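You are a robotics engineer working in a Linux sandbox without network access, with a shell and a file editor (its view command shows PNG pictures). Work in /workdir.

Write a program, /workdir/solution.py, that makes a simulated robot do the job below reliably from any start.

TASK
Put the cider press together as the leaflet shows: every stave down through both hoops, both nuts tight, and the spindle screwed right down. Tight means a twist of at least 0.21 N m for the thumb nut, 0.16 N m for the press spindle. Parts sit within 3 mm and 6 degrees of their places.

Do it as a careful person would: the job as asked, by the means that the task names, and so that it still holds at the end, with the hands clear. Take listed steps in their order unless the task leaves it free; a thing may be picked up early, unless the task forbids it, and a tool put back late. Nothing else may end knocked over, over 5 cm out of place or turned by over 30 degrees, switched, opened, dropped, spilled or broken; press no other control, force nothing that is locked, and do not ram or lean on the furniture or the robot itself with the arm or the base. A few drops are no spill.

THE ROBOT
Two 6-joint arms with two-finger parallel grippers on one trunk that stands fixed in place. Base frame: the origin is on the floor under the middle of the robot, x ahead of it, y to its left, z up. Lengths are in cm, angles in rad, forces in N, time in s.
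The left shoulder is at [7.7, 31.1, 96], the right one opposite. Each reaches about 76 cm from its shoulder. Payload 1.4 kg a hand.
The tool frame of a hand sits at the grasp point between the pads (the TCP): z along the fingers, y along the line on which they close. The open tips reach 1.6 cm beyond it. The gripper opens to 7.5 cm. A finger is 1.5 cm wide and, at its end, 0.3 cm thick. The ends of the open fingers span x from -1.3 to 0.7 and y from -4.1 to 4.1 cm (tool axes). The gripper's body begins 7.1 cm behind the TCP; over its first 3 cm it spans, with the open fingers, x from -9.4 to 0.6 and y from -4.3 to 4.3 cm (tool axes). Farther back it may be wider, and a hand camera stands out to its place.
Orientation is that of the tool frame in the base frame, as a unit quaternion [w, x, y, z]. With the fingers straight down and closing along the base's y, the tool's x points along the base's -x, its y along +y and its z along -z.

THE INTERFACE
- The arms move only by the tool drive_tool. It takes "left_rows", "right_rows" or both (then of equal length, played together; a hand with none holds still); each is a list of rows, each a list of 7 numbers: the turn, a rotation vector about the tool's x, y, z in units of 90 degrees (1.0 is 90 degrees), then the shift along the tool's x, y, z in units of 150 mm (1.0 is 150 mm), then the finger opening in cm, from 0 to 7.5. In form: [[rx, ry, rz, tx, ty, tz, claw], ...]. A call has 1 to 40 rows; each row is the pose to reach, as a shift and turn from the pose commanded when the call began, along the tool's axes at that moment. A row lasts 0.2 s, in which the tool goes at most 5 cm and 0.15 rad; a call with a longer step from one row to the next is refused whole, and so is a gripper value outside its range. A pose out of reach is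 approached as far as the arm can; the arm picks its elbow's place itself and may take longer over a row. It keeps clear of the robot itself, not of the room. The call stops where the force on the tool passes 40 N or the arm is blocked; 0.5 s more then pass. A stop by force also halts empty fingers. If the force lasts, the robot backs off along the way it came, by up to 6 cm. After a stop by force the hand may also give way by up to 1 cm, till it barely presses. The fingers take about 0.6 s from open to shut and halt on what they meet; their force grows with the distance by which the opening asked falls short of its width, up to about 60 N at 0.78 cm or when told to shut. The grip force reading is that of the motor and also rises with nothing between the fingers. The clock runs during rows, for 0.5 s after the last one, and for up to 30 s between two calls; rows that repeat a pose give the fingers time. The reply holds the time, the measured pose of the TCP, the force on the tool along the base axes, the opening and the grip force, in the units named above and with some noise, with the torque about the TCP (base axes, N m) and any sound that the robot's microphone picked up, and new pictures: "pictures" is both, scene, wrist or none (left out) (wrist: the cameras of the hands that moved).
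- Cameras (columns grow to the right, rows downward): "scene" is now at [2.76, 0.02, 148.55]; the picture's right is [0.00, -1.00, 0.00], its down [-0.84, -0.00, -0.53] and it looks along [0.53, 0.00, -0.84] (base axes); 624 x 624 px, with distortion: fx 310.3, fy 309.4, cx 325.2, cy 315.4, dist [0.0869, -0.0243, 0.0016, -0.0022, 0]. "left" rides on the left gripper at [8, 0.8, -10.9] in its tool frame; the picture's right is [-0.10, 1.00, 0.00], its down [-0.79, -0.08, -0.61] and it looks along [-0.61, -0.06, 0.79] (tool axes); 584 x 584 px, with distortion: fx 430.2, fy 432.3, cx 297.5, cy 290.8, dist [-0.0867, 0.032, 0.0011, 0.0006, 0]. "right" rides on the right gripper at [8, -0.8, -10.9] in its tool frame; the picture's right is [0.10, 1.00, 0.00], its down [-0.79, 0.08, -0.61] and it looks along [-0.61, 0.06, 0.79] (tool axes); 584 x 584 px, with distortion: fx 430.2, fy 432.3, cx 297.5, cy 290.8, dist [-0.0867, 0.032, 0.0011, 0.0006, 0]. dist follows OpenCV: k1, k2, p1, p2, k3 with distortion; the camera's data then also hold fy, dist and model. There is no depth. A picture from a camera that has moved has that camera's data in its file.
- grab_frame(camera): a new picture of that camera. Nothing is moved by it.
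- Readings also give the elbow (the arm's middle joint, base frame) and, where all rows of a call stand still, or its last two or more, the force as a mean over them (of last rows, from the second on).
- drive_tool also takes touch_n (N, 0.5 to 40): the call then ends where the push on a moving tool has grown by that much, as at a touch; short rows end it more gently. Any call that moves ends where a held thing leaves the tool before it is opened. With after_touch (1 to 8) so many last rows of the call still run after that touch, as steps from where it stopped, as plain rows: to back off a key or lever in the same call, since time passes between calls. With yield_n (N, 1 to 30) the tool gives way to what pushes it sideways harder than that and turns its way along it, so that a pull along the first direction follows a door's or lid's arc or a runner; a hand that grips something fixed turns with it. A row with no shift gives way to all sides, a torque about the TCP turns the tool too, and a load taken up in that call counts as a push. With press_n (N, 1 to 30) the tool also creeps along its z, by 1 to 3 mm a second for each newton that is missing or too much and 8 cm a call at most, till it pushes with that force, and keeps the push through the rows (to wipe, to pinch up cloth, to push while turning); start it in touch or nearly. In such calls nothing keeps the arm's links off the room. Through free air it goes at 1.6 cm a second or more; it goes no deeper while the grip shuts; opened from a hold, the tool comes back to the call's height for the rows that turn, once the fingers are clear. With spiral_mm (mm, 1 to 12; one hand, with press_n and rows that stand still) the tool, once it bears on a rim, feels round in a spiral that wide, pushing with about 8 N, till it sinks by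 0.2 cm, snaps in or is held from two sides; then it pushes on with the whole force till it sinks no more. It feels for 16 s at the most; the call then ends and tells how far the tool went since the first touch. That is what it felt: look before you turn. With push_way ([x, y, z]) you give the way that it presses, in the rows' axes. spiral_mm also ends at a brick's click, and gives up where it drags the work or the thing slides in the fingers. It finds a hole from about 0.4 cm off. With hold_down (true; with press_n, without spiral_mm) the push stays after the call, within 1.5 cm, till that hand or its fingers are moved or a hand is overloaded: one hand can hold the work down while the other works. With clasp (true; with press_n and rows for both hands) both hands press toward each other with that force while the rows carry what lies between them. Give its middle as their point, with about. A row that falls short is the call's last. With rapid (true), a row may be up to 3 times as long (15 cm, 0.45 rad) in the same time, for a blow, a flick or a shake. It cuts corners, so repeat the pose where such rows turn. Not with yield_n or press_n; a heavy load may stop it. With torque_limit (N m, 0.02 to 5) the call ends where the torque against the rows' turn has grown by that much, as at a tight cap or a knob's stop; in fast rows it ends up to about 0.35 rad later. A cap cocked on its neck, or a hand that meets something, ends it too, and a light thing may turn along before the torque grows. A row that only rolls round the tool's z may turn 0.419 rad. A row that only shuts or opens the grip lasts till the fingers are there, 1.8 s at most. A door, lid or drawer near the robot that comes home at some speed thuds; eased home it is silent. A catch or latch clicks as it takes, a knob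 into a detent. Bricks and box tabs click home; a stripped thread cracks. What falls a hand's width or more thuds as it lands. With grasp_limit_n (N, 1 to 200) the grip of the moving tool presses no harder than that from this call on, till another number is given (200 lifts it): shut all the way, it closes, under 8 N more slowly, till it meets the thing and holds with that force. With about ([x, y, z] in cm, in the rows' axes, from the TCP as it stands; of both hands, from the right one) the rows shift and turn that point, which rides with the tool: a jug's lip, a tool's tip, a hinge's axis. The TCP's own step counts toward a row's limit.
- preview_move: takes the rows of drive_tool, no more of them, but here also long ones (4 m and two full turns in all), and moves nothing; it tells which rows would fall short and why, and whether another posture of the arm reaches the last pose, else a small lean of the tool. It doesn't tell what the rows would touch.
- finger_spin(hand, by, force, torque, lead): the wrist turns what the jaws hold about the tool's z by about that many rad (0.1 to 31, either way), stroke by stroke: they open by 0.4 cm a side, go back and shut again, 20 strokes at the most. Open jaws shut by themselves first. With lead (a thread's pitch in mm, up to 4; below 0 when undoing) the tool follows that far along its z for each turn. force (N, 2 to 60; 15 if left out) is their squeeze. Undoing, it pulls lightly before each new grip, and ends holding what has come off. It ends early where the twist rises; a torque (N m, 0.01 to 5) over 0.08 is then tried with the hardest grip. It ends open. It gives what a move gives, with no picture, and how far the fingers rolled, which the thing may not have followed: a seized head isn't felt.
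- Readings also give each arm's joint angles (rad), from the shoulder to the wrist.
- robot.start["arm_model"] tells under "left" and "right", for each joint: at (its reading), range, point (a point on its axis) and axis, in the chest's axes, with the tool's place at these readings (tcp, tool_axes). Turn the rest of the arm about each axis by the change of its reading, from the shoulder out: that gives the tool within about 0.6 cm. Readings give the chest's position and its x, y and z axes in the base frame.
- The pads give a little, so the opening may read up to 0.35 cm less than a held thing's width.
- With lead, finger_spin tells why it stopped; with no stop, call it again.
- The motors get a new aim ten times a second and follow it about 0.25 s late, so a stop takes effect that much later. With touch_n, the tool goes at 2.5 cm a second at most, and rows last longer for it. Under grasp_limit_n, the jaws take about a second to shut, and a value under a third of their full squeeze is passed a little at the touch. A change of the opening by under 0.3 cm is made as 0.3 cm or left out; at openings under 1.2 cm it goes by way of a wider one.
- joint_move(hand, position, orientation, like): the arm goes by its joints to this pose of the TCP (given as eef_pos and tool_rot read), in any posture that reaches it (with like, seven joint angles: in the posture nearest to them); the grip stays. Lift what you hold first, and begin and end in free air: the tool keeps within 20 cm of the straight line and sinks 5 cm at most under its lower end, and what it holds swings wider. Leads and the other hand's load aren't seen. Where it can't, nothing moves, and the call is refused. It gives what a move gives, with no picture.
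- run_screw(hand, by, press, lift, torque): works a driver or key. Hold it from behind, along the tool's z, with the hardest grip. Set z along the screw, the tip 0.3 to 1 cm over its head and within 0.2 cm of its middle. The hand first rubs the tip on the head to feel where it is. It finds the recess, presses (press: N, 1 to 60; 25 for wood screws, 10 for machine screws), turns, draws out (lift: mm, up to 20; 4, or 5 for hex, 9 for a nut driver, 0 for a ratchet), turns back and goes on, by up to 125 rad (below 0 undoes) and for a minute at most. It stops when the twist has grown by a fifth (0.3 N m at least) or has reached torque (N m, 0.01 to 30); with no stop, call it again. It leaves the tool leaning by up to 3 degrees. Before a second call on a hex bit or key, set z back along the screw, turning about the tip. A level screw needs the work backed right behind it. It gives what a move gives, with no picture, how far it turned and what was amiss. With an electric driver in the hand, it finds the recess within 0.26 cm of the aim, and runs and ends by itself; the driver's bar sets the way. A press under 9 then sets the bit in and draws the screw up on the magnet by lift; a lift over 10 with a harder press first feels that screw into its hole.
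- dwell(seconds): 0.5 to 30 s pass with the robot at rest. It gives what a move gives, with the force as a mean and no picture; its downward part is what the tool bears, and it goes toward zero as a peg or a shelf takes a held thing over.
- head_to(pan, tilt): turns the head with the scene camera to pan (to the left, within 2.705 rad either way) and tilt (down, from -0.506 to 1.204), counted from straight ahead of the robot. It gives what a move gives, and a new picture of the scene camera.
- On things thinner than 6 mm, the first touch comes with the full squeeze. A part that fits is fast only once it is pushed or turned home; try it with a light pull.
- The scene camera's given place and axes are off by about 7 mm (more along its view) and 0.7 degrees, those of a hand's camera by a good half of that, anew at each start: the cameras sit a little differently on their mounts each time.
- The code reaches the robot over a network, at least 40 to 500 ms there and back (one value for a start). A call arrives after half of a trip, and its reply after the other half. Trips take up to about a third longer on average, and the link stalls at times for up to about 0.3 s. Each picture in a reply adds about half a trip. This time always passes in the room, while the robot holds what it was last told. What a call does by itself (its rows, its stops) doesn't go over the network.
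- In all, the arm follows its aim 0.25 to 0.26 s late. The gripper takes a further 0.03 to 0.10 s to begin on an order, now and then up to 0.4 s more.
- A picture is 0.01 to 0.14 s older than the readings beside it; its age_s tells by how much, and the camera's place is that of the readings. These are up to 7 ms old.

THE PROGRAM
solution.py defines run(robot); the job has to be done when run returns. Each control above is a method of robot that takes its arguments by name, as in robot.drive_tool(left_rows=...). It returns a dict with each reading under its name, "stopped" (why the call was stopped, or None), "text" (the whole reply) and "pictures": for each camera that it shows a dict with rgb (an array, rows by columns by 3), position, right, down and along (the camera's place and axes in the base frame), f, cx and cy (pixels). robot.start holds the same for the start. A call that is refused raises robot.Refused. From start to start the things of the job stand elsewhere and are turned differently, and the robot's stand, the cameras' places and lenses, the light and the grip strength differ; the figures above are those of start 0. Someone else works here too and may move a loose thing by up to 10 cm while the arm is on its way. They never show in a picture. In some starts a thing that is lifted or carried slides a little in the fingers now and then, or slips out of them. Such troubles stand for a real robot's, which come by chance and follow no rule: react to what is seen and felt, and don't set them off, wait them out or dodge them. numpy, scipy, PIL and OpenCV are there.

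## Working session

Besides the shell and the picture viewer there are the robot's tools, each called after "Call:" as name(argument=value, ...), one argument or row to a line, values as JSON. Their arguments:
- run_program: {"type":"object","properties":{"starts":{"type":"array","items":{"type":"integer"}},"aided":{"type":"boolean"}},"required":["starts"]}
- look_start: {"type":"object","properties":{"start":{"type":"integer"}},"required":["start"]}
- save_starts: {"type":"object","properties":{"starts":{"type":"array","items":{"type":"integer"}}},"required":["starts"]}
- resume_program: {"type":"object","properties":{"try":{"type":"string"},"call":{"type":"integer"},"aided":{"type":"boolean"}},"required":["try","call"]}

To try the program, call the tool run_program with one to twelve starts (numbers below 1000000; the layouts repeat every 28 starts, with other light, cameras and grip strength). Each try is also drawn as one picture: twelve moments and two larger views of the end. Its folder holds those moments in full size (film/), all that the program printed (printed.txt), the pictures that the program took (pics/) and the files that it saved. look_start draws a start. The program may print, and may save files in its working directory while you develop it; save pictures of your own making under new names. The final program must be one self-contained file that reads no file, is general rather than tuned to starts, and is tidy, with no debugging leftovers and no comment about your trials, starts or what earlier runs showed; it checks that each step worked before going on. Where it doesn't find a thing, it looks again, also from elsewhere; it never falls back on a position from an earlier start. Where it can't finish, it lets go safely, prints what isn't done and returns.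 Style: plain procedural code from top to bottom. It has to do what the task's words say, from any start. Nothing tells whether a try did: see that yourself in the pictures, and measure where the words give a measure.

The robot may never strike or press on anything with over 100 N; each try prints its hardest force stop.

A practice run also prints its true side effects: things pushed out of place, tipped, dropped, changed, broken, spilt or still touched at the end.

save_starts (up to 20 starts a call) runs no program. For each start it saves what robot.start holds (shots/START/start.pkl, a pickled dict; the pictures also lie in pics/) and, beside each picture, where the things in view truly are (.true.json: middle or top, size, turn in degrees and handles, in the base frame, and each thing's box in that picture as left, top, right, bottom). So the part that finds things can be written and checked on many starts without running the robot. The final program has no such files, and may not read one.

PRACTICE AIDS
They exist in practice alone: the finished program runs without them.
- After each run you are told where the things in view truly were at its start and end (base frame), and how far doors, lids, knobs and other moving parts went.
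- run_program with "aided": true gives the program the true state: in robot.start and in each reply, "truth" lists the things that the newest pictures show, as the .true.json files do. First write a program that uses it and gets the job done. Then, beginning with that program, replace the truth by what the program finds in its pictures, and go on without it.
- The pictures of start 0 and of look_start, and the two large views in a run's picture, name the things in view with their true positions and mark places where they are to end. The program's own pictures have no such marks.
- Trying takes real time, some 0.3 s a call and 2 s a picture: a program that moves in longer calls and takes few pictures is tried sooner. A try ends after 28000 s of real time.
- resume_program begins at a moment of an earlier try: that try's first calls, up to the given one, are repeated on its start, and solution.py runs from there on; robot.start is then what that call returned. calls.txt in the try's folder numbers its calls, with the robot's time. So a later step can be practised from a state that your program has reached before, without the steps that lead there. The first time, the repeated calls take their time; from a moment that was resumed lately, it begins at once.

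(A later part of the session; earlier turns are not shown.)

View /workdir/v/a.png

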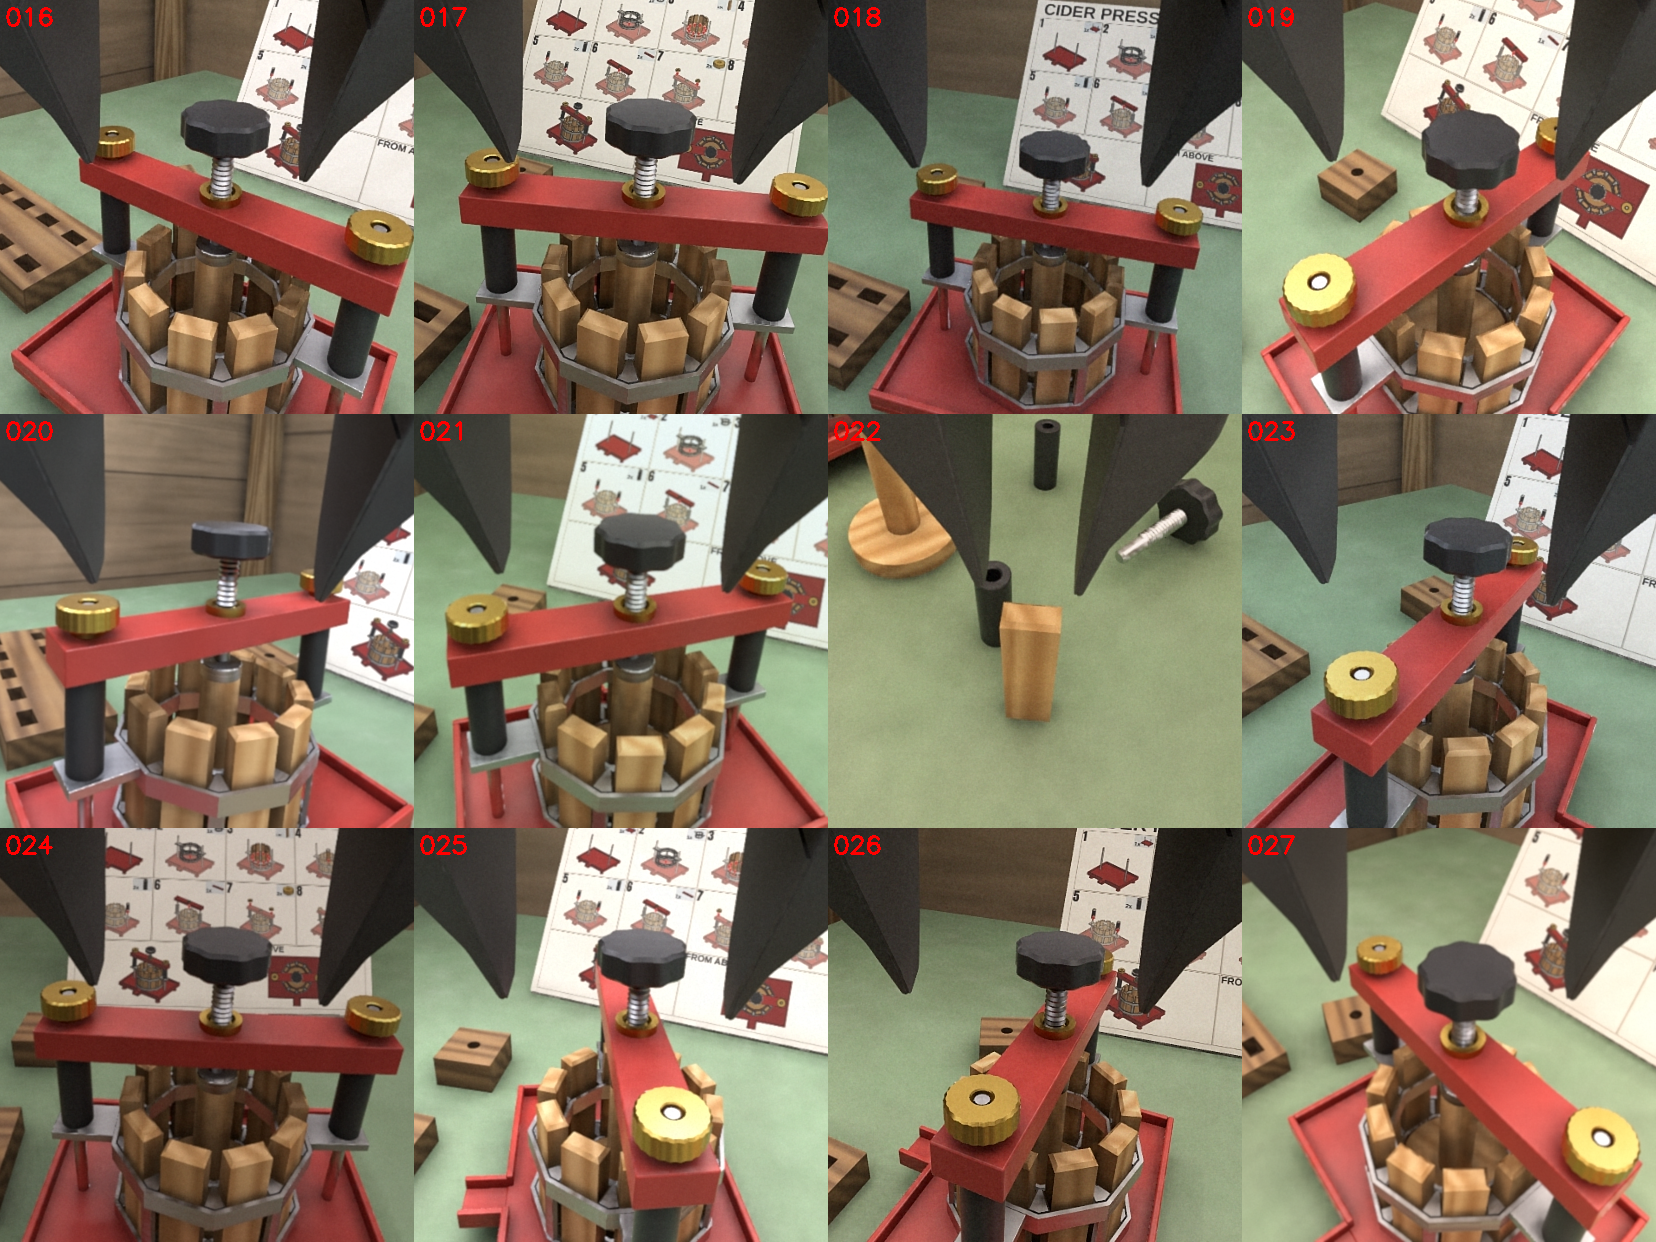

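```bash
cd /workdir && cat p/09b_pan.py && cat runs/046_start1022/printed.txt && cat p/09c_run.py && wc -l p/0*.py solution.py
```

```text
# ---------------------------------------------------------------- bringing the pan within reach

# Pulled by a rod, the pan swings round a point this far behind that rod.
TRAIL = 23.
FEET = np.transpose(grid([-9.26, 9.26], [-6.25, 6.25], [0]))
ROD_GRIPS = grips([([0, 0, z], ALL_ROUND, .78, .02 * z) for z in (6.5, 8.5, 10.5)], np.arange(52.5, 91, 7.5), -1.4)


def trailed(T, rod, ways):
    """The poses that the pan passes when the rod at x = rod is pulled straight by each of ways."""
    share = np.linspace(0, 1, 7)[1:, None]
    off = wrapped(heading(rod * T[:3, 0]) - heading(ways))
    turned = 2 * np.arctan(np.tan(off / 2) * np.exp(-share * norm(ways) / TRAIL)) - off
    return shifted(swung(T, carried(T, [rod * EX])[0], turned), share[..., None] * ways)


def awkwardness(T, reaches=()):
    """How hard the work is with the pan at the poses T.

    It should be near both arms, with the rods askew to the nearer one, and clear of an arm that reaches past it.
    """
    rack = of_kind('rack')[0]['T'][:3, 3]
    main = min(HANDS, key=lambda hand: norm(rack - SHOULDER[hand]))
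    near, far = ((T[..., :3, 3] - SHOULDER[hand])[..., :2] for hand in (main, OTHER[main]))
    askew = np.abs(wrapped(heading(T[..., :3, 0]) - heading(near), np.pi))
    turned = 14 * np.maximum(askew - 1.08, 0) + 9 * np.maximum(.45 - askew, 0)
    cost = np.maximum(np.abs(norm(near) - 41) - 6, 0) + .35 * np.clip(norm(far) - 52, 0, 18) + turned * np.clip((norm(near) - 42) / 6, 0, 1)
    for points, radii in reaches:
        cost = cost + 8 * np.maximum(2.5 - gaps(carried(inv(T), points), radii, prism_set([(BULK['pan'], np.eye(4))])).min(-1), 0)
    return cost


def pan_gaps(poses, things):
    """The gaps between the pan, at each of some poses, and each of some things."""
    room, backwards = prism_set([(BULK['pan'][[0, 2]], np.eye(4))]), inv(poses)
    outlines = [np.unique(np.round(carried(thing['T'], SKIN[thing['kind']])[:, :2]), axis=0) for thing in things]
    return np.stack([gaps(carried(backwards, np.insert(xy, 2, TABLE + 2.7, 1)), 0., room, 6.).min(-1) for xy in outlines], -1)


def drag_plan(T, rod, way):
    """The best hand and grip for pulling the pan from T by a rod, or None. Loose parts that are in the way do not count."""
    pan, best = of_kind('pan')[0], None
    grip, across, cost = ROD_GRIPS
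    grip, passed = shifted(grip, rod * EX), trailed(T, rod, way[None])[:, 0]
    others = standing([pan] + [thing for thing in THINGS if thing.get('in the way')])
    for hand in HANDS:
        worth = pick_ease(hand, pan, T @ grip, across + 1, prism_set(others + [(BULK['pan'], T)]))
        for share, P in zip(np.linspace(0, 1, 7)[1:], passed):
            good = np.flatnonzero(worth > 0)
            tools = shifted(T @ grip[good], share * way)
            room = prism_set(others + [(np.delete(BULK['pan'], 3 + (rod > 0), 0), P)])
            worth[good] = np.minimum(worth[good], np.minimum(ease(hand, np.array([tools, backed(tools, APPROACH)])).min(0) - .05,
                                                             clearance(hand, tools, 3., room) - .8))
        worth = np.where(worth > 0, worth - cost, -9)
        if worth.max() > (best['worth'] if best else -9):
            best = dict(worth=worth.max(), hand=hand, grip=grip[worth.argmax()], across=.78)
    return best


def slots_in_reach(T, slots):
    """Tells whether a stave could be taken straight to each of the slots, were the pan at T."""
    pan, hoop = of_kind('pan')[0], of_kind('hoop')[0]
    before, staves = (pan['T'], hoop['T']), sorted(of_kind('stave'), key=lambda thing: from_arms(pivot(thing)))[:4]
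    pan['T'], hoop['T'] = T, raised(T, FLOOR)
    reached = all(any(seat_plan(stave, slot, stave['T']) for stave in staves) for slot in slots)
    pan['T'], hoop['T'] = before
    trace('slots in reach', T[:3, 3], np.degrees(heading(T[:3, 0])), awkwardness(T), reached)
    return reached


def plan_drags(price, reaches, slots):
    """The best series of up to three pulls [(rod, way, poses passed)], and the loose parts that would be in their way.

    Each such part adds a price to the awkwardness, and so do slots that end up out of reach.
    """
    pan = of_kind('pan')[0]
    things = [thing for thing in others_than([pan]) if not thing['on']]
    fixed = np.array([thing['kind'] not in MASS for thing in things])
    least = np.minimum(np.where(fixed, 2., 3.), pan_gaps(pan['T'], things) - .3)
    towards, far = grid(np.radians(np.arange(0, 360, 15)), [3, 6, 9, 12, 15, 19])
    ways = turn(UP, towards)[:, :, 0] * far[:, None]
    series = [(awkwardness(pan['T'], reaches), pan['T'], [], np.zeros(len(things), bool))]
    choice = list(series)
    for count in (1, 2, 3):
        longer = []
        for _, T, drags, met in series:
            for rod in (-ROD, ROD):
                poses = trailed(T, rod, ways)
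                hit = (pan_gaps(poses, things) < least).any(0) | met
                footing = inland(carried(poses, FEET)).min((0, 2)) > min(3.5, inland(carried(pan['T'], FEET)).min() - .2)
                cost = awkwardness(poses[-1], reaches) + 1.2 * count + price * hit.sum(1) + .02 * far
                longer += [(cost[i], poses[-1, i], drags + [(rod, ways[i], poses[:, i])], hit[i])
                           for i in np.flatnonzero(footing & ~hit[:, fixed].any(1))]
        series = []
        for item in sorted(longer, key=lambda item: item[0] - price * item[3].sum() / 2)[:300]:
            if len(series) < 8 and all(norm(twist_to(item[1], other[1]) * [1, 1, 0, 0, 0, 10]) > 3 for other in series):
                for thing, met in zip(things, item[3]):
                    thing['in the way'] = met
                if drag_plan(item[2][-2][2][-1] if count > 1 else pan['T'], *item[2][-1][:2]):
                    series.append(item)
        choice += series
    for thing in things:
        thing['in the way'] = False
    choice.sort(key=lambda item: item[0])
    best = next((item for item in choice if item[0] < choice[0][0] + 7 and (reaches or slots_in_reach(item[1], slots))), choice[0])
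    return best[2], [thing for thing, met in zip(things, best[3]) if met]


def drag(rod, way):
    """Pulls the pan by one of its rods, and finds where it has got to."""
    pan = of_kind('pan')[0]
    plan = drag_plan(pan['T'], rod, way)
    trace('DRAG', rod, way, plan and (plan['hand'], plan['worth']))
    if plan and grasp(pan, plan):
        hand, start = plan['hand'], tool(plan['hand'])
        make_way(OTHER[hand], as_partner(hand, shifted(start, np.outer([0, .5, 1], way))))
        # The hand lifts a little, so that it cannot wedge the pan against the table, and then makes up for its own give.
        if not glide(hand, shifted(aimed(hand), way + .6 * unit(way) + .7 * UP), .8, free=False):
            short = (start - tool(hand))[:3, 3] * [1, 1, 0] + way + .5 * unit(way)
            glide(hand, shifted(aimed(hand), unit(short) * min(norm(short), 2.5)), .5, free=False)
        trace('pulled', NOW['reply'][hand + '_wrist_force'], twist_to(aimed(hand), tool(hand)))
        glide(hand, tool(hand), free=False)
        moved = (tool(hand) - start)[:3, 3] * [1, 1, 0]
        set_jaws(hand, 3.)
        settle_thing(pan, trailed(pan['T'], rod, moved[None])[-1, 0], spread(.8, .08, 0, 0))
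        glide(hand, backed(aimed(hand), APPROACH))
        lose(pan)
    search()
    trace('pan at', pan['T'][:3, 3], pan['was'] and twist_to(pan['was'][0], pan['T']), awkwardness(pan['T']))


def clearing_plan(thing, drags, in_the_way, seats):
    """The best move of a part if the pan would run into it or the finished press would hide it, or None."""
    pan, start = of_kind('pan')[0], of_kind('pan')[0]['T']
    end = drags[-1][2][-1] if drags else start
    pan['T'], NOW['ghosts'] = end, [(BULK['press'], end)] * (thing['kind'] != 'hoop')
    needed = any(thing is other for other in in_the_way) or best_pick(thing)[0] < .08
    NOW['ghosts'] += [(BULK['pan'], T) for _, _, poses in drags for T in poses] + [(BULK['pan'], start)]
    places = free_places(thing, RESTS[thing['kind']][0], 40) if needed else []
    NOW['ghosts'], pan['T'] = [], start
    options, pan['T'] = pick_options(thing, thing['T'], ANY_GRIPS) if needed else [], end
    places = places if options else []
    onward = [max((plan['worth'] for seat in seats[thing['kind']] if (plan := seat_plan(thing, seat, T))), default=-1) for T in places]
    pan['T'] = start
    plans = [dict(plan, worth=min(plan['worth'], worth)) for T, worth in zip(places, onward)
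             if (plan := best_put(thing, options, alike(thing['kind'], T)))]
    trace('clear', thing['kind'], needed, len(places), len(plans))
    return max(plans, key=lambda plan: plan['worth'], default=None)


def gather():
    """Pulls in the small parts that are out of reach, while the hoop frame is still free for that."""
    for thing in of_kind('nut') + of_kind('sleeve'):
        for _ in range(4):
            if from_arms(pivot(thing)) > 66 and best_pick(thing, [other for other in THINGS if other is not thing])[0] < .12:
                try:
                    lasso(thing)
                except InterruptedError as mishap:
                    print('Looking again:', mishap)
                search()


def bring_pan(seats):
    """Clears the way and pulls the pan off any part that it hides, and then to where both arms can work on it."""
    pan = of_kind('pan')[0]
    for _ in range(3):
        picks = [best_pick(thing, [pan]) for thing in loose_parts() if best_pick(thing)[0] < 0]
        reaches = [balls for worth, balls in picks if worth > 0]
        drags, in_the_way = plan_drags(1.5, reaches, seats['stave'])
        trace('DRAGS', len(reaches), awkwardness(of_kind('pan')[0]['T']), [(rod, way[:2]) for rod, way, _ in drags], drags and awkwardness(drags[-1][2][-1]), [t['kind'] for t in in_the_way])
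        for thing in loose_parts():
            for _ in range(3):
                plan = clearing_plan(thing, drags, in_the_way, seats)
                settled = not plan or relay(thing, plan)
                search()
                if settled:
                    break
        for _ in range(5):
            drags = plan_drags(99., reaches, seats['stave'])[0]
            if not drags:
                break
            drag(*drags[0][:2])
        if not reaches and (awkwardness(pan['T']) < 9 or not in_the_way):
            return
Trouble: I cannot reach to put in the stave
Trouble: I cannot reach to put in the stave
Trouble: I cannot reach to put in the stave
Trouble: I cannot reach to put in the stave
Trouble: I cannot reach to put in the stave
Not done: stave not in place, beam not in place, plunger not in place, spindle not in place, sleeve not in place, sleeve not in place, nut not in place, nut not in place, spindle not tight, nut not tight, nut not tight


# ---------------------------------------------------------------- the job

def list_seats():
    """The places of the parts, in the leaflet's order."""
    pan, hoop = of_kind('pan')[0], of_kind('hoop')[0]

    def on_pan(z, places=(0,)):
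        return [dict(on=pan, T=pose(p=[x, 0, z])) for x in places]

    slots = [dict(on=hoop, T=pose(turn(UP, a + np.pi / 2), turn(UP, a) @ (SLOT * EX))) for a in np.arange(10) * np.pi / 5]
    return dict(hoop=on_pan(FLOOR), stave=slots, plunger=on_pan(FLOOR), sleeve=on_pan(FLOOR + HOOP_TOP, (-ROD, ROD)),
                beam=on_pan(14.8), nut=on_pan(16.68, (-ROD, ROD)), spindle=on_pan(13.55))


def hardest_first(slots):
    """Sorts the slots by how hard each would be to fill between the staves of all the others."""
    stave = min(of_kind('stave'), key=lambda thing: from_arms(pivot(thing)))
    worth = []
    for slot in slots:
        NOW['ghosts'] = [(BULK['stave'], seat_pose(other)) for other in slots if other is not slot]
        plan = seat_plan(stave, slot, stave['T'])
        worth.append(plan['worth'] if plan else -9)
    NOW['ghosts'] = []
    trace('slots', worth)
    return [slots[i] for i in np.argsort(worth)]


def build(seats):
    """Does, in the leaflet's order, whatever is not done yet."""
    for kind in ('hoop', 'stave', 'plunger', 'sleeve', 'beam', 'nut'):
        fill(kind, hardest_first(seats[kind]) if kind == 'stave' else seats[kind])
        trace_stage(kind, seats)
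    # A nut that is tightened alone would tip the hoops, so both are run down first.
    first, second = of_kind('nut')
    screw_home(first, False)
    screw_home(second, True)
    screw_home(first, True)
    trace_stage('tight', seats)
    fill('spindle', seats['spindle'])
    trace_stage('spindle', seats)
    screw_home(of_kind('spindle')[0], True)


def assemble(seats):
    """Sets the table up for the work, unless that has begun, and builds the press."""
    uncover()
    search()
    if not of_kind('hoop')[0]['seat']:
        gather()
        bring_pan(seats)
        gather()
    trace_stage('pan', seats)
    build(seats)
    for hand in HANDS:
        look_at(around(of_kind('pan')[0]['T'][:3, 3] + 11 * UP, 6), [28, 34], [hand])


def free_hands():
    """Puts down what the hands hold, and takes them clear."""
    NOW['ghosts'] = []
    for hand in HANDS:
        if held(hand):
            put_aside(held(hand))
    park()


def undone():
    """What is still wrong with the press."""
    parts = [thing for thing in THINGS if thing['kind'] in MASS]
    wrong = [thing['kind'] + ' not in place' for thing in parts if thing['lost'] or not thing['seat'] or not seated(thing, thing['seat'])]
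    return wrong + [thing['kind'] + ' not tight' for thing in parts if thing['kind'] in THREAD and not thing.get('tight')]


def worked(step, *arguments):
    """Does a step of the job, and tells whether it ran to its end."""
    try:
        step(*arguments)
    except (RuntimeError, InterruptedError, NOW['robot'].Refused) as trouble:
        print('Trouble:', trouble)
        trace_trouble()
        return False
    return True


def run(robot):
    robot = trace_robot(robot)
    begin(robot)
    worked(survey)
    seats = list_seats()
    trace_stage('survey', seats)
    for _ in range(5 if NOW['table'] else 0):
        for thing in THINGS:
            thing['tries'] = 0
        done = not any(held(hand) for hand in HANDS) and worked(assemble, seats) and not undone()
        if worked(free_hands) and done:
            break
    trace_stage('end', None)
    print('Not done: ' + ', '.join(undone()) if undone() else 'The press is put together.')
    for thing in THINGS:
        if thing.get('tight'):
            print('The %s was tightened to a reading of %.2f N m.' % (thing['kind'], thing['twist']))
   177 p/01_geometry.py
   167 p/02_shapes.py
   202 p/03_edges.py
   301 p/04_belief.py
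   258 p/05_moves.py
   293 p/06_find.py
   288 p/07_plan.py
   149 p/07b_look.py
   348 p/08_work.py
   105 p/09_screw.py
   186 p/09b_pan.py
   103 p/09c_run.py
  2532 solution.py
  5109 total
```

View /workdir/runs/046_start1022/film.png

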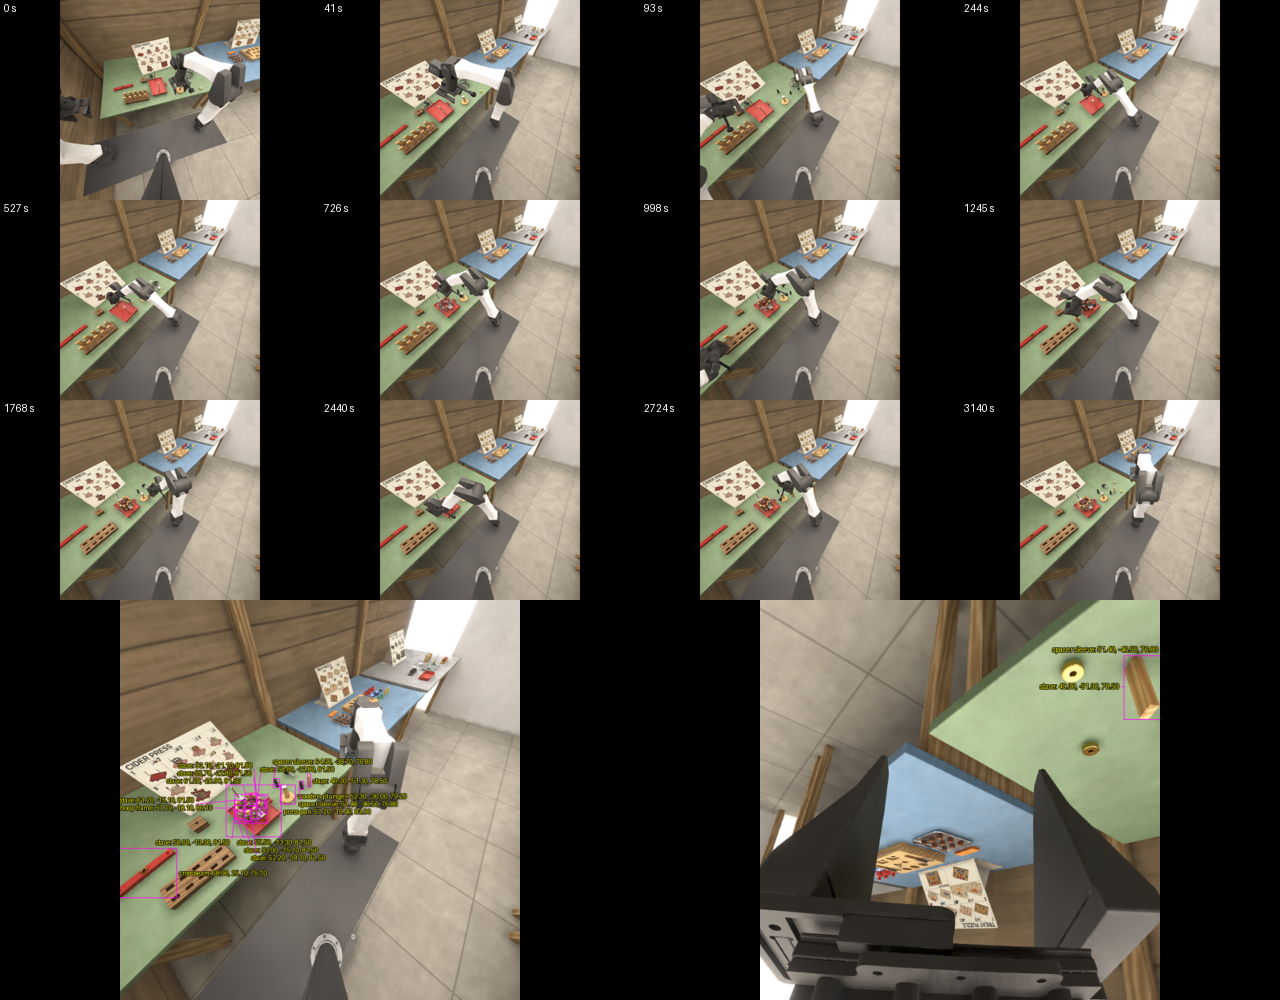

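```bash
cd /workdir && cat p/07_plan.py
```

```text
# ---------------------------------------------------------------- choosing grips

ALL_ROUND = np.arange(0, 360, 15)
TILTS = np.r_[-60:45:7.5, 45:70:2.5, 75:121:7.5]
ANY_TILTS, FAR_TILTS = np.arange(-180, 180, 7.5), np.arange(48, 76, 2)
FLATS = 36, 72, 108, 144, 216, 252, 288, 324


def joined(*sets):
    return [np.concatenate(a) for a in zip(*sets)]


def grips(spots, tilts=TILTS, depth=1.):
    """Tool poses in a thing's frame, with the widths gripped and a cost, for spots (point, headings, width, cost)."""
    found = []
    for point, headings, across, cost in spots:
        towards, tilt = grid(np.radians(headings), np.radians(tilts))
        found.append((backed(pose(leaning(towards, tilt), point), depth), np.full(len(tilt), across),
                      cost + .25 * np.clip(tilt - .35, -1.5, 1.5) ** 2))
    return joined(*found)


def face_grips(aside, depth, cost):
    """Grips on the two faces of the spindle's knob."""
    towards, roll = grid(np.radians(np.arange(0, 360, 3)), [-np.pi / 2, np.pi / 2])
    T = backed(pose(leaning(towards, np.pi / 2) @ turn(UP, roll), (SHAFT + .78) * UP), depth) @ pose(p=aside * EX)
    return T, np.full(len(T), 1.56), np.full(len(T), cost)


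def bush_grips():
    """Grips on the beam's low bush, with the fingertips' lower corners down on the beam."""
    towards, tilt = grid(np.radians(np.r_[60:121:7.5, 240:301:7.5]), np.radians(np.r_[15:45:5, 45:60:2.5]))
    R = leaning(towards, tilt)
    T = pose(R, BEAM_TOP * UP - R @ [.58, 0, TIPS])
    return T, np.full(len(T), 2.4), .3 + .25 * (tilt - .35) ** 2


def fallen_beam_grips(roll, across):
    """Grips on a beam that has rolled over, by which it can be stood on its end."""
    T, across, cost = grips([([x, 0, 0], [0, 180], across, .04 * abs(x)) for x in (-6, -3, 3, 6)], TILTS[np.abs(TILTS) < 70])
    return pose(turn(EX, roll), BEAM_TOP / 2 * UP) @ T, across, cost


def askew_grips(hand, T):
    """Many grips on a spindle that lies far off at T, some of them a little askew: it turns straight as the fingers shut."""
    along, aside, tilt, roll, depth = RANDOM.uniform([.9, -.6, .6, -1.6, .75], [7.4, .6, 1.3, 1.6, 1.15], (30000, 5)).T
    along = np.where(along < 5, along, SHAFT + .3 * (along - 4))
    R = T[:3, :3].T @ leaning(heading(T[:3, 3] - SHOULDER[hand]) + aside, tilt) @ turn(UP, roll)
    found = (backed(pose(R, np.outer(along, UP)), depth[:, None]), np.select([along < 2.3, along < SHAFT], [.94, 1.1], 2 * KNOB),
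             .2 + .3 * np.abs(R[:, 2, 1]) + .05 * np.maximum(5 - along, 0))
    return [column[np.abs(R[:, 2, 1]) < .26] for column in found]


def stave_grips(heights, tilts=TILTS):
    """Grips on a stave's faces and sides; those off its middle are for one that lies flat."""
    spots = ((0, [0, 180], 1.2, 0), (0, [90, 270], 2.3, 0), (-.35, [90], 2.3, .05), (.35, [270], 2.3, .05))
    return grips([([0, y, z], headings, across, cost + more) for z, cost in heights for y, headings, across, more in spots], tilts)


def wall_grips(angles, across, cost, high=5.35, ahead=0., tilts=TILTS):
    """Grips on a hoop, with one finger inside it."""
    return grips([(turn(UP, np.radians(a)) @ [across / 2 + 4.04, s * ahead, high], [a + s * 90], across, cost)
                  for a in angles for s in (-1, 1)], tilts)


GRIPS = dict(
    hoop=wall_grips(FLATS, 1.98, 0),
    stave=stave_grips(((8.3, .02), (7.6, 0))),
    plunger=grips([([0, 0, z], ALL_ROUND, 2.38, cost) for z, cost in ((8.7, 0), (7.6, .02))]),
    sleeve=grips([([0, 0, z], ALL_ROUND, 1.96, cost) for z, cost in ((3.7, 0), (2.4, .03), (4.9, .08))]),
    beam=grips([([x, 0, 1.08], [0, 180], 3.2, .04 * abs(x)) for x in (0, -3, 3)]),
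    nut=grips([([0, 0, 1.08], ALL_ROUND, 3., 0)]),
    spindle=joined(grips([([0, 0, SHAFT + .5], ALL_ROUND, 2 * KNOB, 0)]), face_grips(0, 2.55, .3)))
# Further grips, too slight for fitting a part but good enough for moving it about the table.
ANY_GRIPS = dict(
    GRIPS,
    hoop=joined(GRIPS['hoop'], wall_grips(range(18, 360, 36), 2.3, .3), wall_grips(FLATS, 1.98, .15, 5.65, .6, FAR_TILTS),
                wall_grips(range(0, 360, 36), 1.98, .1, .85, 0., 180 + TILTS)),
    sleeve=joined(GRIPS['sleeve'], grips([([0, 0, 5.15], ALL_ROUND, 1.96, .2)], FAR_TILTS, 1.25)),
    stave=joined(GRIPS['stave'], stave_grips(((6, .05), (4.5, .05)), ANY_TILTS)),
    beam=joined(GRIPS['beam'], bush_grips(), fallen_beam_grips(np.pi, 3.2), *[fallen_beam_grips(s * np.pi / 2, BEAM_TOP) for s in (-1, 1)]),
    nut=joined(GRIPS['nut'], grips([([0, 0, z], ALL_ROUND, 3., .1) for z in (1.08, .65)], ANY_TILTS),
               grips([([0, 0, 1.25], ALL_ROUND, 3., .2)], FAR_TILTS, 1.2)),
    spindle=joined(GRIPS['spindle'], face_grips(-1.3, 2.1, .4), face_grips(1.3, 2.1, .4),
                   grips([([0, 0, z], ALL_ROUND, across, cost) for z, across, cost in ((4.8, 1.1, .1), (3, 1.1, .2), (1.1, .94, .3))],
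                         np.arange(22.5, 165, 7.5), .8)))
TURNED_OVER = {kind: pose(turn(EX, np.pi), height * UP) for kind, height in dict(stave=9, sleeve=5.6).items()}
# How far above its seat a part clears the press, and how far above it the close fit begins.
CLEAR = dict(hoop=9.4, stave=9., plunger=9., sleeve=8.8, beam=3.2, nut=1.4, spindle=3.6)
ENTRY = dict(CLEAR, stave=6.2, plunger=6.2)
# How far above its seat a threaded part meets its thread.
THREAD_TOP = dict(nut=.72, spindle=1.4)
# The heights above its seat at which a part may be let go. The beam slides down by itself: in the grip it would tip and jam.
DROPS = dict({kind: (0.,) for kind in CLEAR}, stave=(0., .6, 1.2, 1.8), beam=(1.9,), **{kind: (z,) for kind, z in THREAD_TOP.items()})
APPROACH, JAW_GAP, LIGHT_GRIP = 6., 1.3, 16
# Holes into which a fingertip can hook.
HOLES = dict(beam=[[0, 0, BUSH_TOP]], hoop=SLOT * turn(UP, np.arange(10) * np.pi / 5)[:, 0])


def alike(kind, T):
    """The poses in which a part is just as it is at T."""
    poses = T @ pose(turn(UP, np.radians(ALL_ROUND if kind in ROUND else [0, 180])))
    return np.concatenate([poses, poses @ TURNED_OVER[kind]]) if kind in TURNED_OVER else poses


def upright(T):
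    return T[2, 2] > .95


def lift_for(thing):
    """How far a part has to be lifted to come free."""
    if thing['on'] and base_of(thing)['kind'] == 'pan':
        return CLEAR[thing['kind']] + 1
    return 4. if thing['on'] else 2.


def pick_ease(hand, thing, tools, across, room):
    """How well a hand takes a thing with each of the tool poses; below 0 it cannot.

    The more often a thing has been tried, the less room the fingers ask for.
    """
    way = np.array([tools, backed(tools, APPROACH / 3), backed(tools, APPROACH), raised(tools, lift_for(thing))])
    worth = np.minimum(ease(hand, way).min(0) - .04, .25)
    good = np.flatnonzero(worth > 0)
    gap = clearance(hand, way[:3, good], across[good] + JAW_GAP, room).min(0, initial=9)
    worth[good] = np.where(gap > max(.17 - .1 * thing['tries'], -.1), (worth[good] + .2 * np.clip(gap, 0, .5)) * (1 - .5 * np.abs(tools[good, 2, 1])), -1)
    return worth


def rated_grips(hand, thing, start, choice, room):
    """The grips, out of a choice, for a hand on a part at start, with their widths and costs, and how well each takes it."""
    kind = thing['kind']
    grip, across, cost = choice[kind]
    if kind in TURNED_OVER and not upright(start):
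        grip, across, cost = joined(choice[kind], (TURNED_OVER[kind] @ grip, across, cost))
    taking = pick_ease(hand, thing, start @ grip, across, room)
    if kind == 'spindle' and choice is ANY_GRIPS and not upright(start) and taking.max() < .25 and norm(start[:2, 3] - SHOULDER[hand][:2]) < 84:
        more = askew_grips(hand, start)
        return joined((grip, across, cost, taking), (*more, pick_ease(hand, thing, start @ more[0], more[1], room)))
    return grip, across, cost, taking


def best_pick(thing, skip=()):
    """How well a part can be taken at best, were some things not there, and the balls that the arm then fills."""
    picks = []
    for hand in HANDS:
        grip, across, _, taking = rated_grips(hand, thing, thing['T'], ANY_GRIPS, obstacles(skip))
        picks.append((taking.max(), arm_balls(hand, thing['T'] @ grip[taking.argmax()], across[taking.argmax()])))
    return max(picks, key=lambda pick: pick[0])


def pick_options(thing, start, choice):
    """For each hand: the grips with which it can take a thing from start, their widths, and how good they are."""
    room, options = prism_set([(BULK[thing['kind']], start)] + standing([thing])), []
    for hand in HANDS:
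        grip, across, cost, taking = rated_grips(hand, thing, start, choice, room)
        cost = cost + RANDOM.uniform(0, .15 * thing['tries'], len(cost)) + .1 * thing['tries']
        options += [(hand, grip[taking > 0], across[taking > 0], (taking - cost)[taking > 0])] * int((taking > 0).any())
    return options


def best_put(thing, options, goals, rise=2.5, drops=(0.,)):
    """The best of the options for taking a thing and lowering it by rise to one of the goals, or None.

    Where the hand cannot go all the way down, it may let go at the least of the heights drops that it gets to.
    """
    room, best = obstacles([thing]), None
    for hand, grip, across, taking in options:
        g, k = grid(np.arange(len(grip)), np.arange(len(goals)))
        put = goals[k] @ grip[g]
        near = slack(inverse(hand, raised(put, rise))) > -.1
        g, k, put = g[near], k[near], put[near]
        # Fingers that reach under the spindle's knob can only leave backwards.
        leaving = [backed(put, 4. * (across[g, None] < KNOB))] * (thing['kind'] == 'spindle')
        room_left = ease(hand, np.array([put, raised(put, rise + 1.5), *leaving])).min(0) - .04
        worth = np.where(room_left > 0, taking[g] + np.minimum(room_left, .25) * 1.5, -9)
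        worth[carried(put, BALLS[hand][-1:, :3])[:, 0, 2] < TABLE + BALLS[hand][-1, 3] - drops[-1]] = -9
        order = np.argsort(-worth)[:min(np.sum(worth > -9), 400)]
        for some in np.array_split(order, len(order) // 25 + 1):
            if not len(some) or best and worth[some[0]] + .2 < best['worth']:
                break
            heights = np.r_[drops, np.linspace(drops[-1], rise, 5)[1:]]
            gap = clearance(hand, raised(put[some], heights[:, None]), across[g[some]] + .7, room)
            gap = np.minimum.accumulate(gap[::-1])[::-1][:len(drops)]
            total = np.where(gap > .17, worth[some] + .25 * np.minimum(gap, .8) - .12 * np.array(drops)[:, None], -9)
            d, j = np.unravel_index(total.argmax(), total.shape)
            if total[d, j] > (best['worth'] if best else -9):
                i = some[j]
                best = dict(worth=total[d, j], hand=hand, grip=grip[g[i]], across=across[g[i]], goal=goals[k[i]], drop=drops[d])
    return best


def seat_pose(seat):
    return seat['on']['T'] @ seat['T']


def seat_plan(thing, seat, start):
    kind = thing['kind']
    return best_put(thing, pick_options(thing, start, GRIPS), alike(kind, seat_pose(seat)), CLEAR[kind], DROPS[kind])


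def from_arms(points):
    """The level distance of points from the nearer shoulder."""
    return norm(points[..., None, :2] - [SHOULDER[hand][:2] for hand in HANDS]).min(-1)


def free_places(thing, way, count):
    """Poses in which a part can rest in one way, within reach and clear of all else; the better ones tend to come first.

    The beam can also lie on the empty rack.
    """
    rack, places = of_kind('rack')[0], []
    floors = [(*NOW['table'], 40000, obstacles([thing]))]
    if thing['kind'] == 'beam' and not way.any() and len(with_riders(rack)) == 1:
        floors.append((raised(rack['T'], BULK['rack'][0, 3]), BULK['rack'][0, 4:6] - 2.5, count, obstacles([thing, rack])))
    for T, half, samples, room in floors:
        spots = carried(T, RANDOM.uniform(-1, 1, (samples, 3)) * np.r_[half, 0])
        spots = spots[(np.abs(from_arms(spots) - 46) < 18) & (gaps(spots + UP, 0., room) > 2.5)]
        poses = resting(thing['kind'], way, spots, RANDOM.uniform(0, 2 * np.pi, len(spots)))
        points = carried(poses, SKIN[thing['kind']])
        gap = np.minimum(gaps(points, 0., room, 6.), inland(points) - 3 * (thing['kind'] in ROUND)).min(1)
        worth = gap - .5 * np.maximum(from_arms(spots) - 56, 0) + 2 * RANDOM.gumbel(size=len(gap))
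        places.append(poses[gap > 1.5][np.argsort(-worth[gap > 1.5])[:count]])
    return np.concatenate(places)


def relay_plan(thing, onward, ways):
    """The best move of a part to rest on the table in one of some ways, or None.

    onward(pose) gives the plan, if any, by which the part would go on from there.
    """
    options, plans = pick_options(thing, thing['T'], ANY_GRIPS), []
    for way in ways if options else []:
        for T in free_places(thing, way, 250):
            if (plan := best_put(thing, options, alike(thing['kind'], T))) and (after := onward(T)):
                plans.append(dict(plan, worth=min(plan['worth'], after['worth'])))
            if len(plans) == 20:
                break
        if plans:
            break
    return max(plans, key=lambda plan: plan['worth'], default=None)


def raising_plan(thing, start):
    """The best way to stand a part up where it lies, or None."""
    spot = carried(start, [MODEL[thing['kind']]['middle']])[0]
    return best_put(thing, pick_options(thing, start, ANY_GRIPS), pose(turn(UP, np.radians(ALL_ROUND)), [*spot[:2], TABLE]))


def lasso_plan(hoop, thing, options):
    """A plan, out of some options, for taking the hoop frame and lowering it round a far part, with the way for pulling that in.

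    Where there is little room or reach, the hoops pass closer by the part and lean back a little.
    """
    size, room = np.ptp(carried(thing['T'], SKIN[thing['kind']]), axis=0), obstacles([hoop, thing])
    high, rise, manners = .2 * size[2], .8 * size[2], ((3.2, .8, 0), (3.3, .3, .04), (3.4, .1, .09), (3.6, -.2, .09), (3.7, -.6, .12))
    for inner, outer, lean, option in [(*manner, option) for manner in manners for option in options]:
        inward = unit((SHOULDER[option[0]] - pivot(thing)) * [1, 1, 0])
        centre = pivot(thing) * [1, 1, 0] + inward * (inner - size[:2].max() / 2) + (TABLE + high) * UP
        goals = pose(turn(np.cross(UP, inward), lean * high) @ turn(UP, np.radians(np.arange(0, 360, 6))), centre)
        for far, aside in zip(*grid([9, 6], [0, -.35, .35, -.7, .7])) if best_put(hoop, [option], goals, rise) else []:
            way = far * turn(UP, aside) @ inward
            passed = shifted(goals, np.multiply.outer([[0], [.5], [1]], way))
            free = (gaps(carried(passed, SKIN['hoop']), 0., room).min(2) > [[outer], [.8], [.8]]).all(0)
            plan = best_put(hoop, [option], goals[free], rise)
            if plan and clearance(option[0], shifted(plan['goal'] @ plan['grip'], np.outer([.3, .6, 1], way)), 2., room).min() > .8:
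                return dict(plan, way=way, rise=rise + 1.5)
    return None


def hook_plan(thing):
    """The best hand, pose over a hole of a far part, and way for drawing that part nearer, or None."""
    kind, room, plans = thing['kind'], obstacles([thing]), []
    top = carried(thing['T'], MODEL[kind]['points'])[:, 2].max()
    for hand in HANDS:
        for hole in carried(thing['T'], HOLES[kind]) if kind in HOLES else []:
            towards, tilt, roll = grid(heading(hole - SHOULDER[hand]) + np.linspace(-.6, .6, 7), np.arange(.6, 1.2, .05), [-.8, 0, .8])
            R, ways = leaning(towards, tilt) @ turn(UP, roll), -7 * turn(UP, towards)[:, :, 0]
            corner = np.c_[-np.sign(R[:, 2, :2].round(3)) * [.58, .3], np.full(len(R), TIPS)]
            tools = pose(R, [*hole[:2], top] - np.einsum('nij,nj->ni', R, corner))
            poses = np.array([raised(tools, 2.), tools, shifted(tools, ways / 2), shifted(tools, ways)])
            drawn_to = carried(thing['T'], SKIN[kind]) + ways[:, None]
            worth = np.min([ease(hand, poses).min(0) - .04, (clearance(hand, poses, 0., room).min(0) - .6) / 3,
                            gaps(drawn_to, 0., room).min(1) - .5], 0)
            plans.append(dict(worth=worth.max(), hand=hand, over=inv(thing['T']) @ tools[worth.argmax()], way=ways[worth.argmax()]))
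    return max((plan for plan in plans if plan['worth'] > 0), key=lambda plan: plan['worth'], default=None)
```

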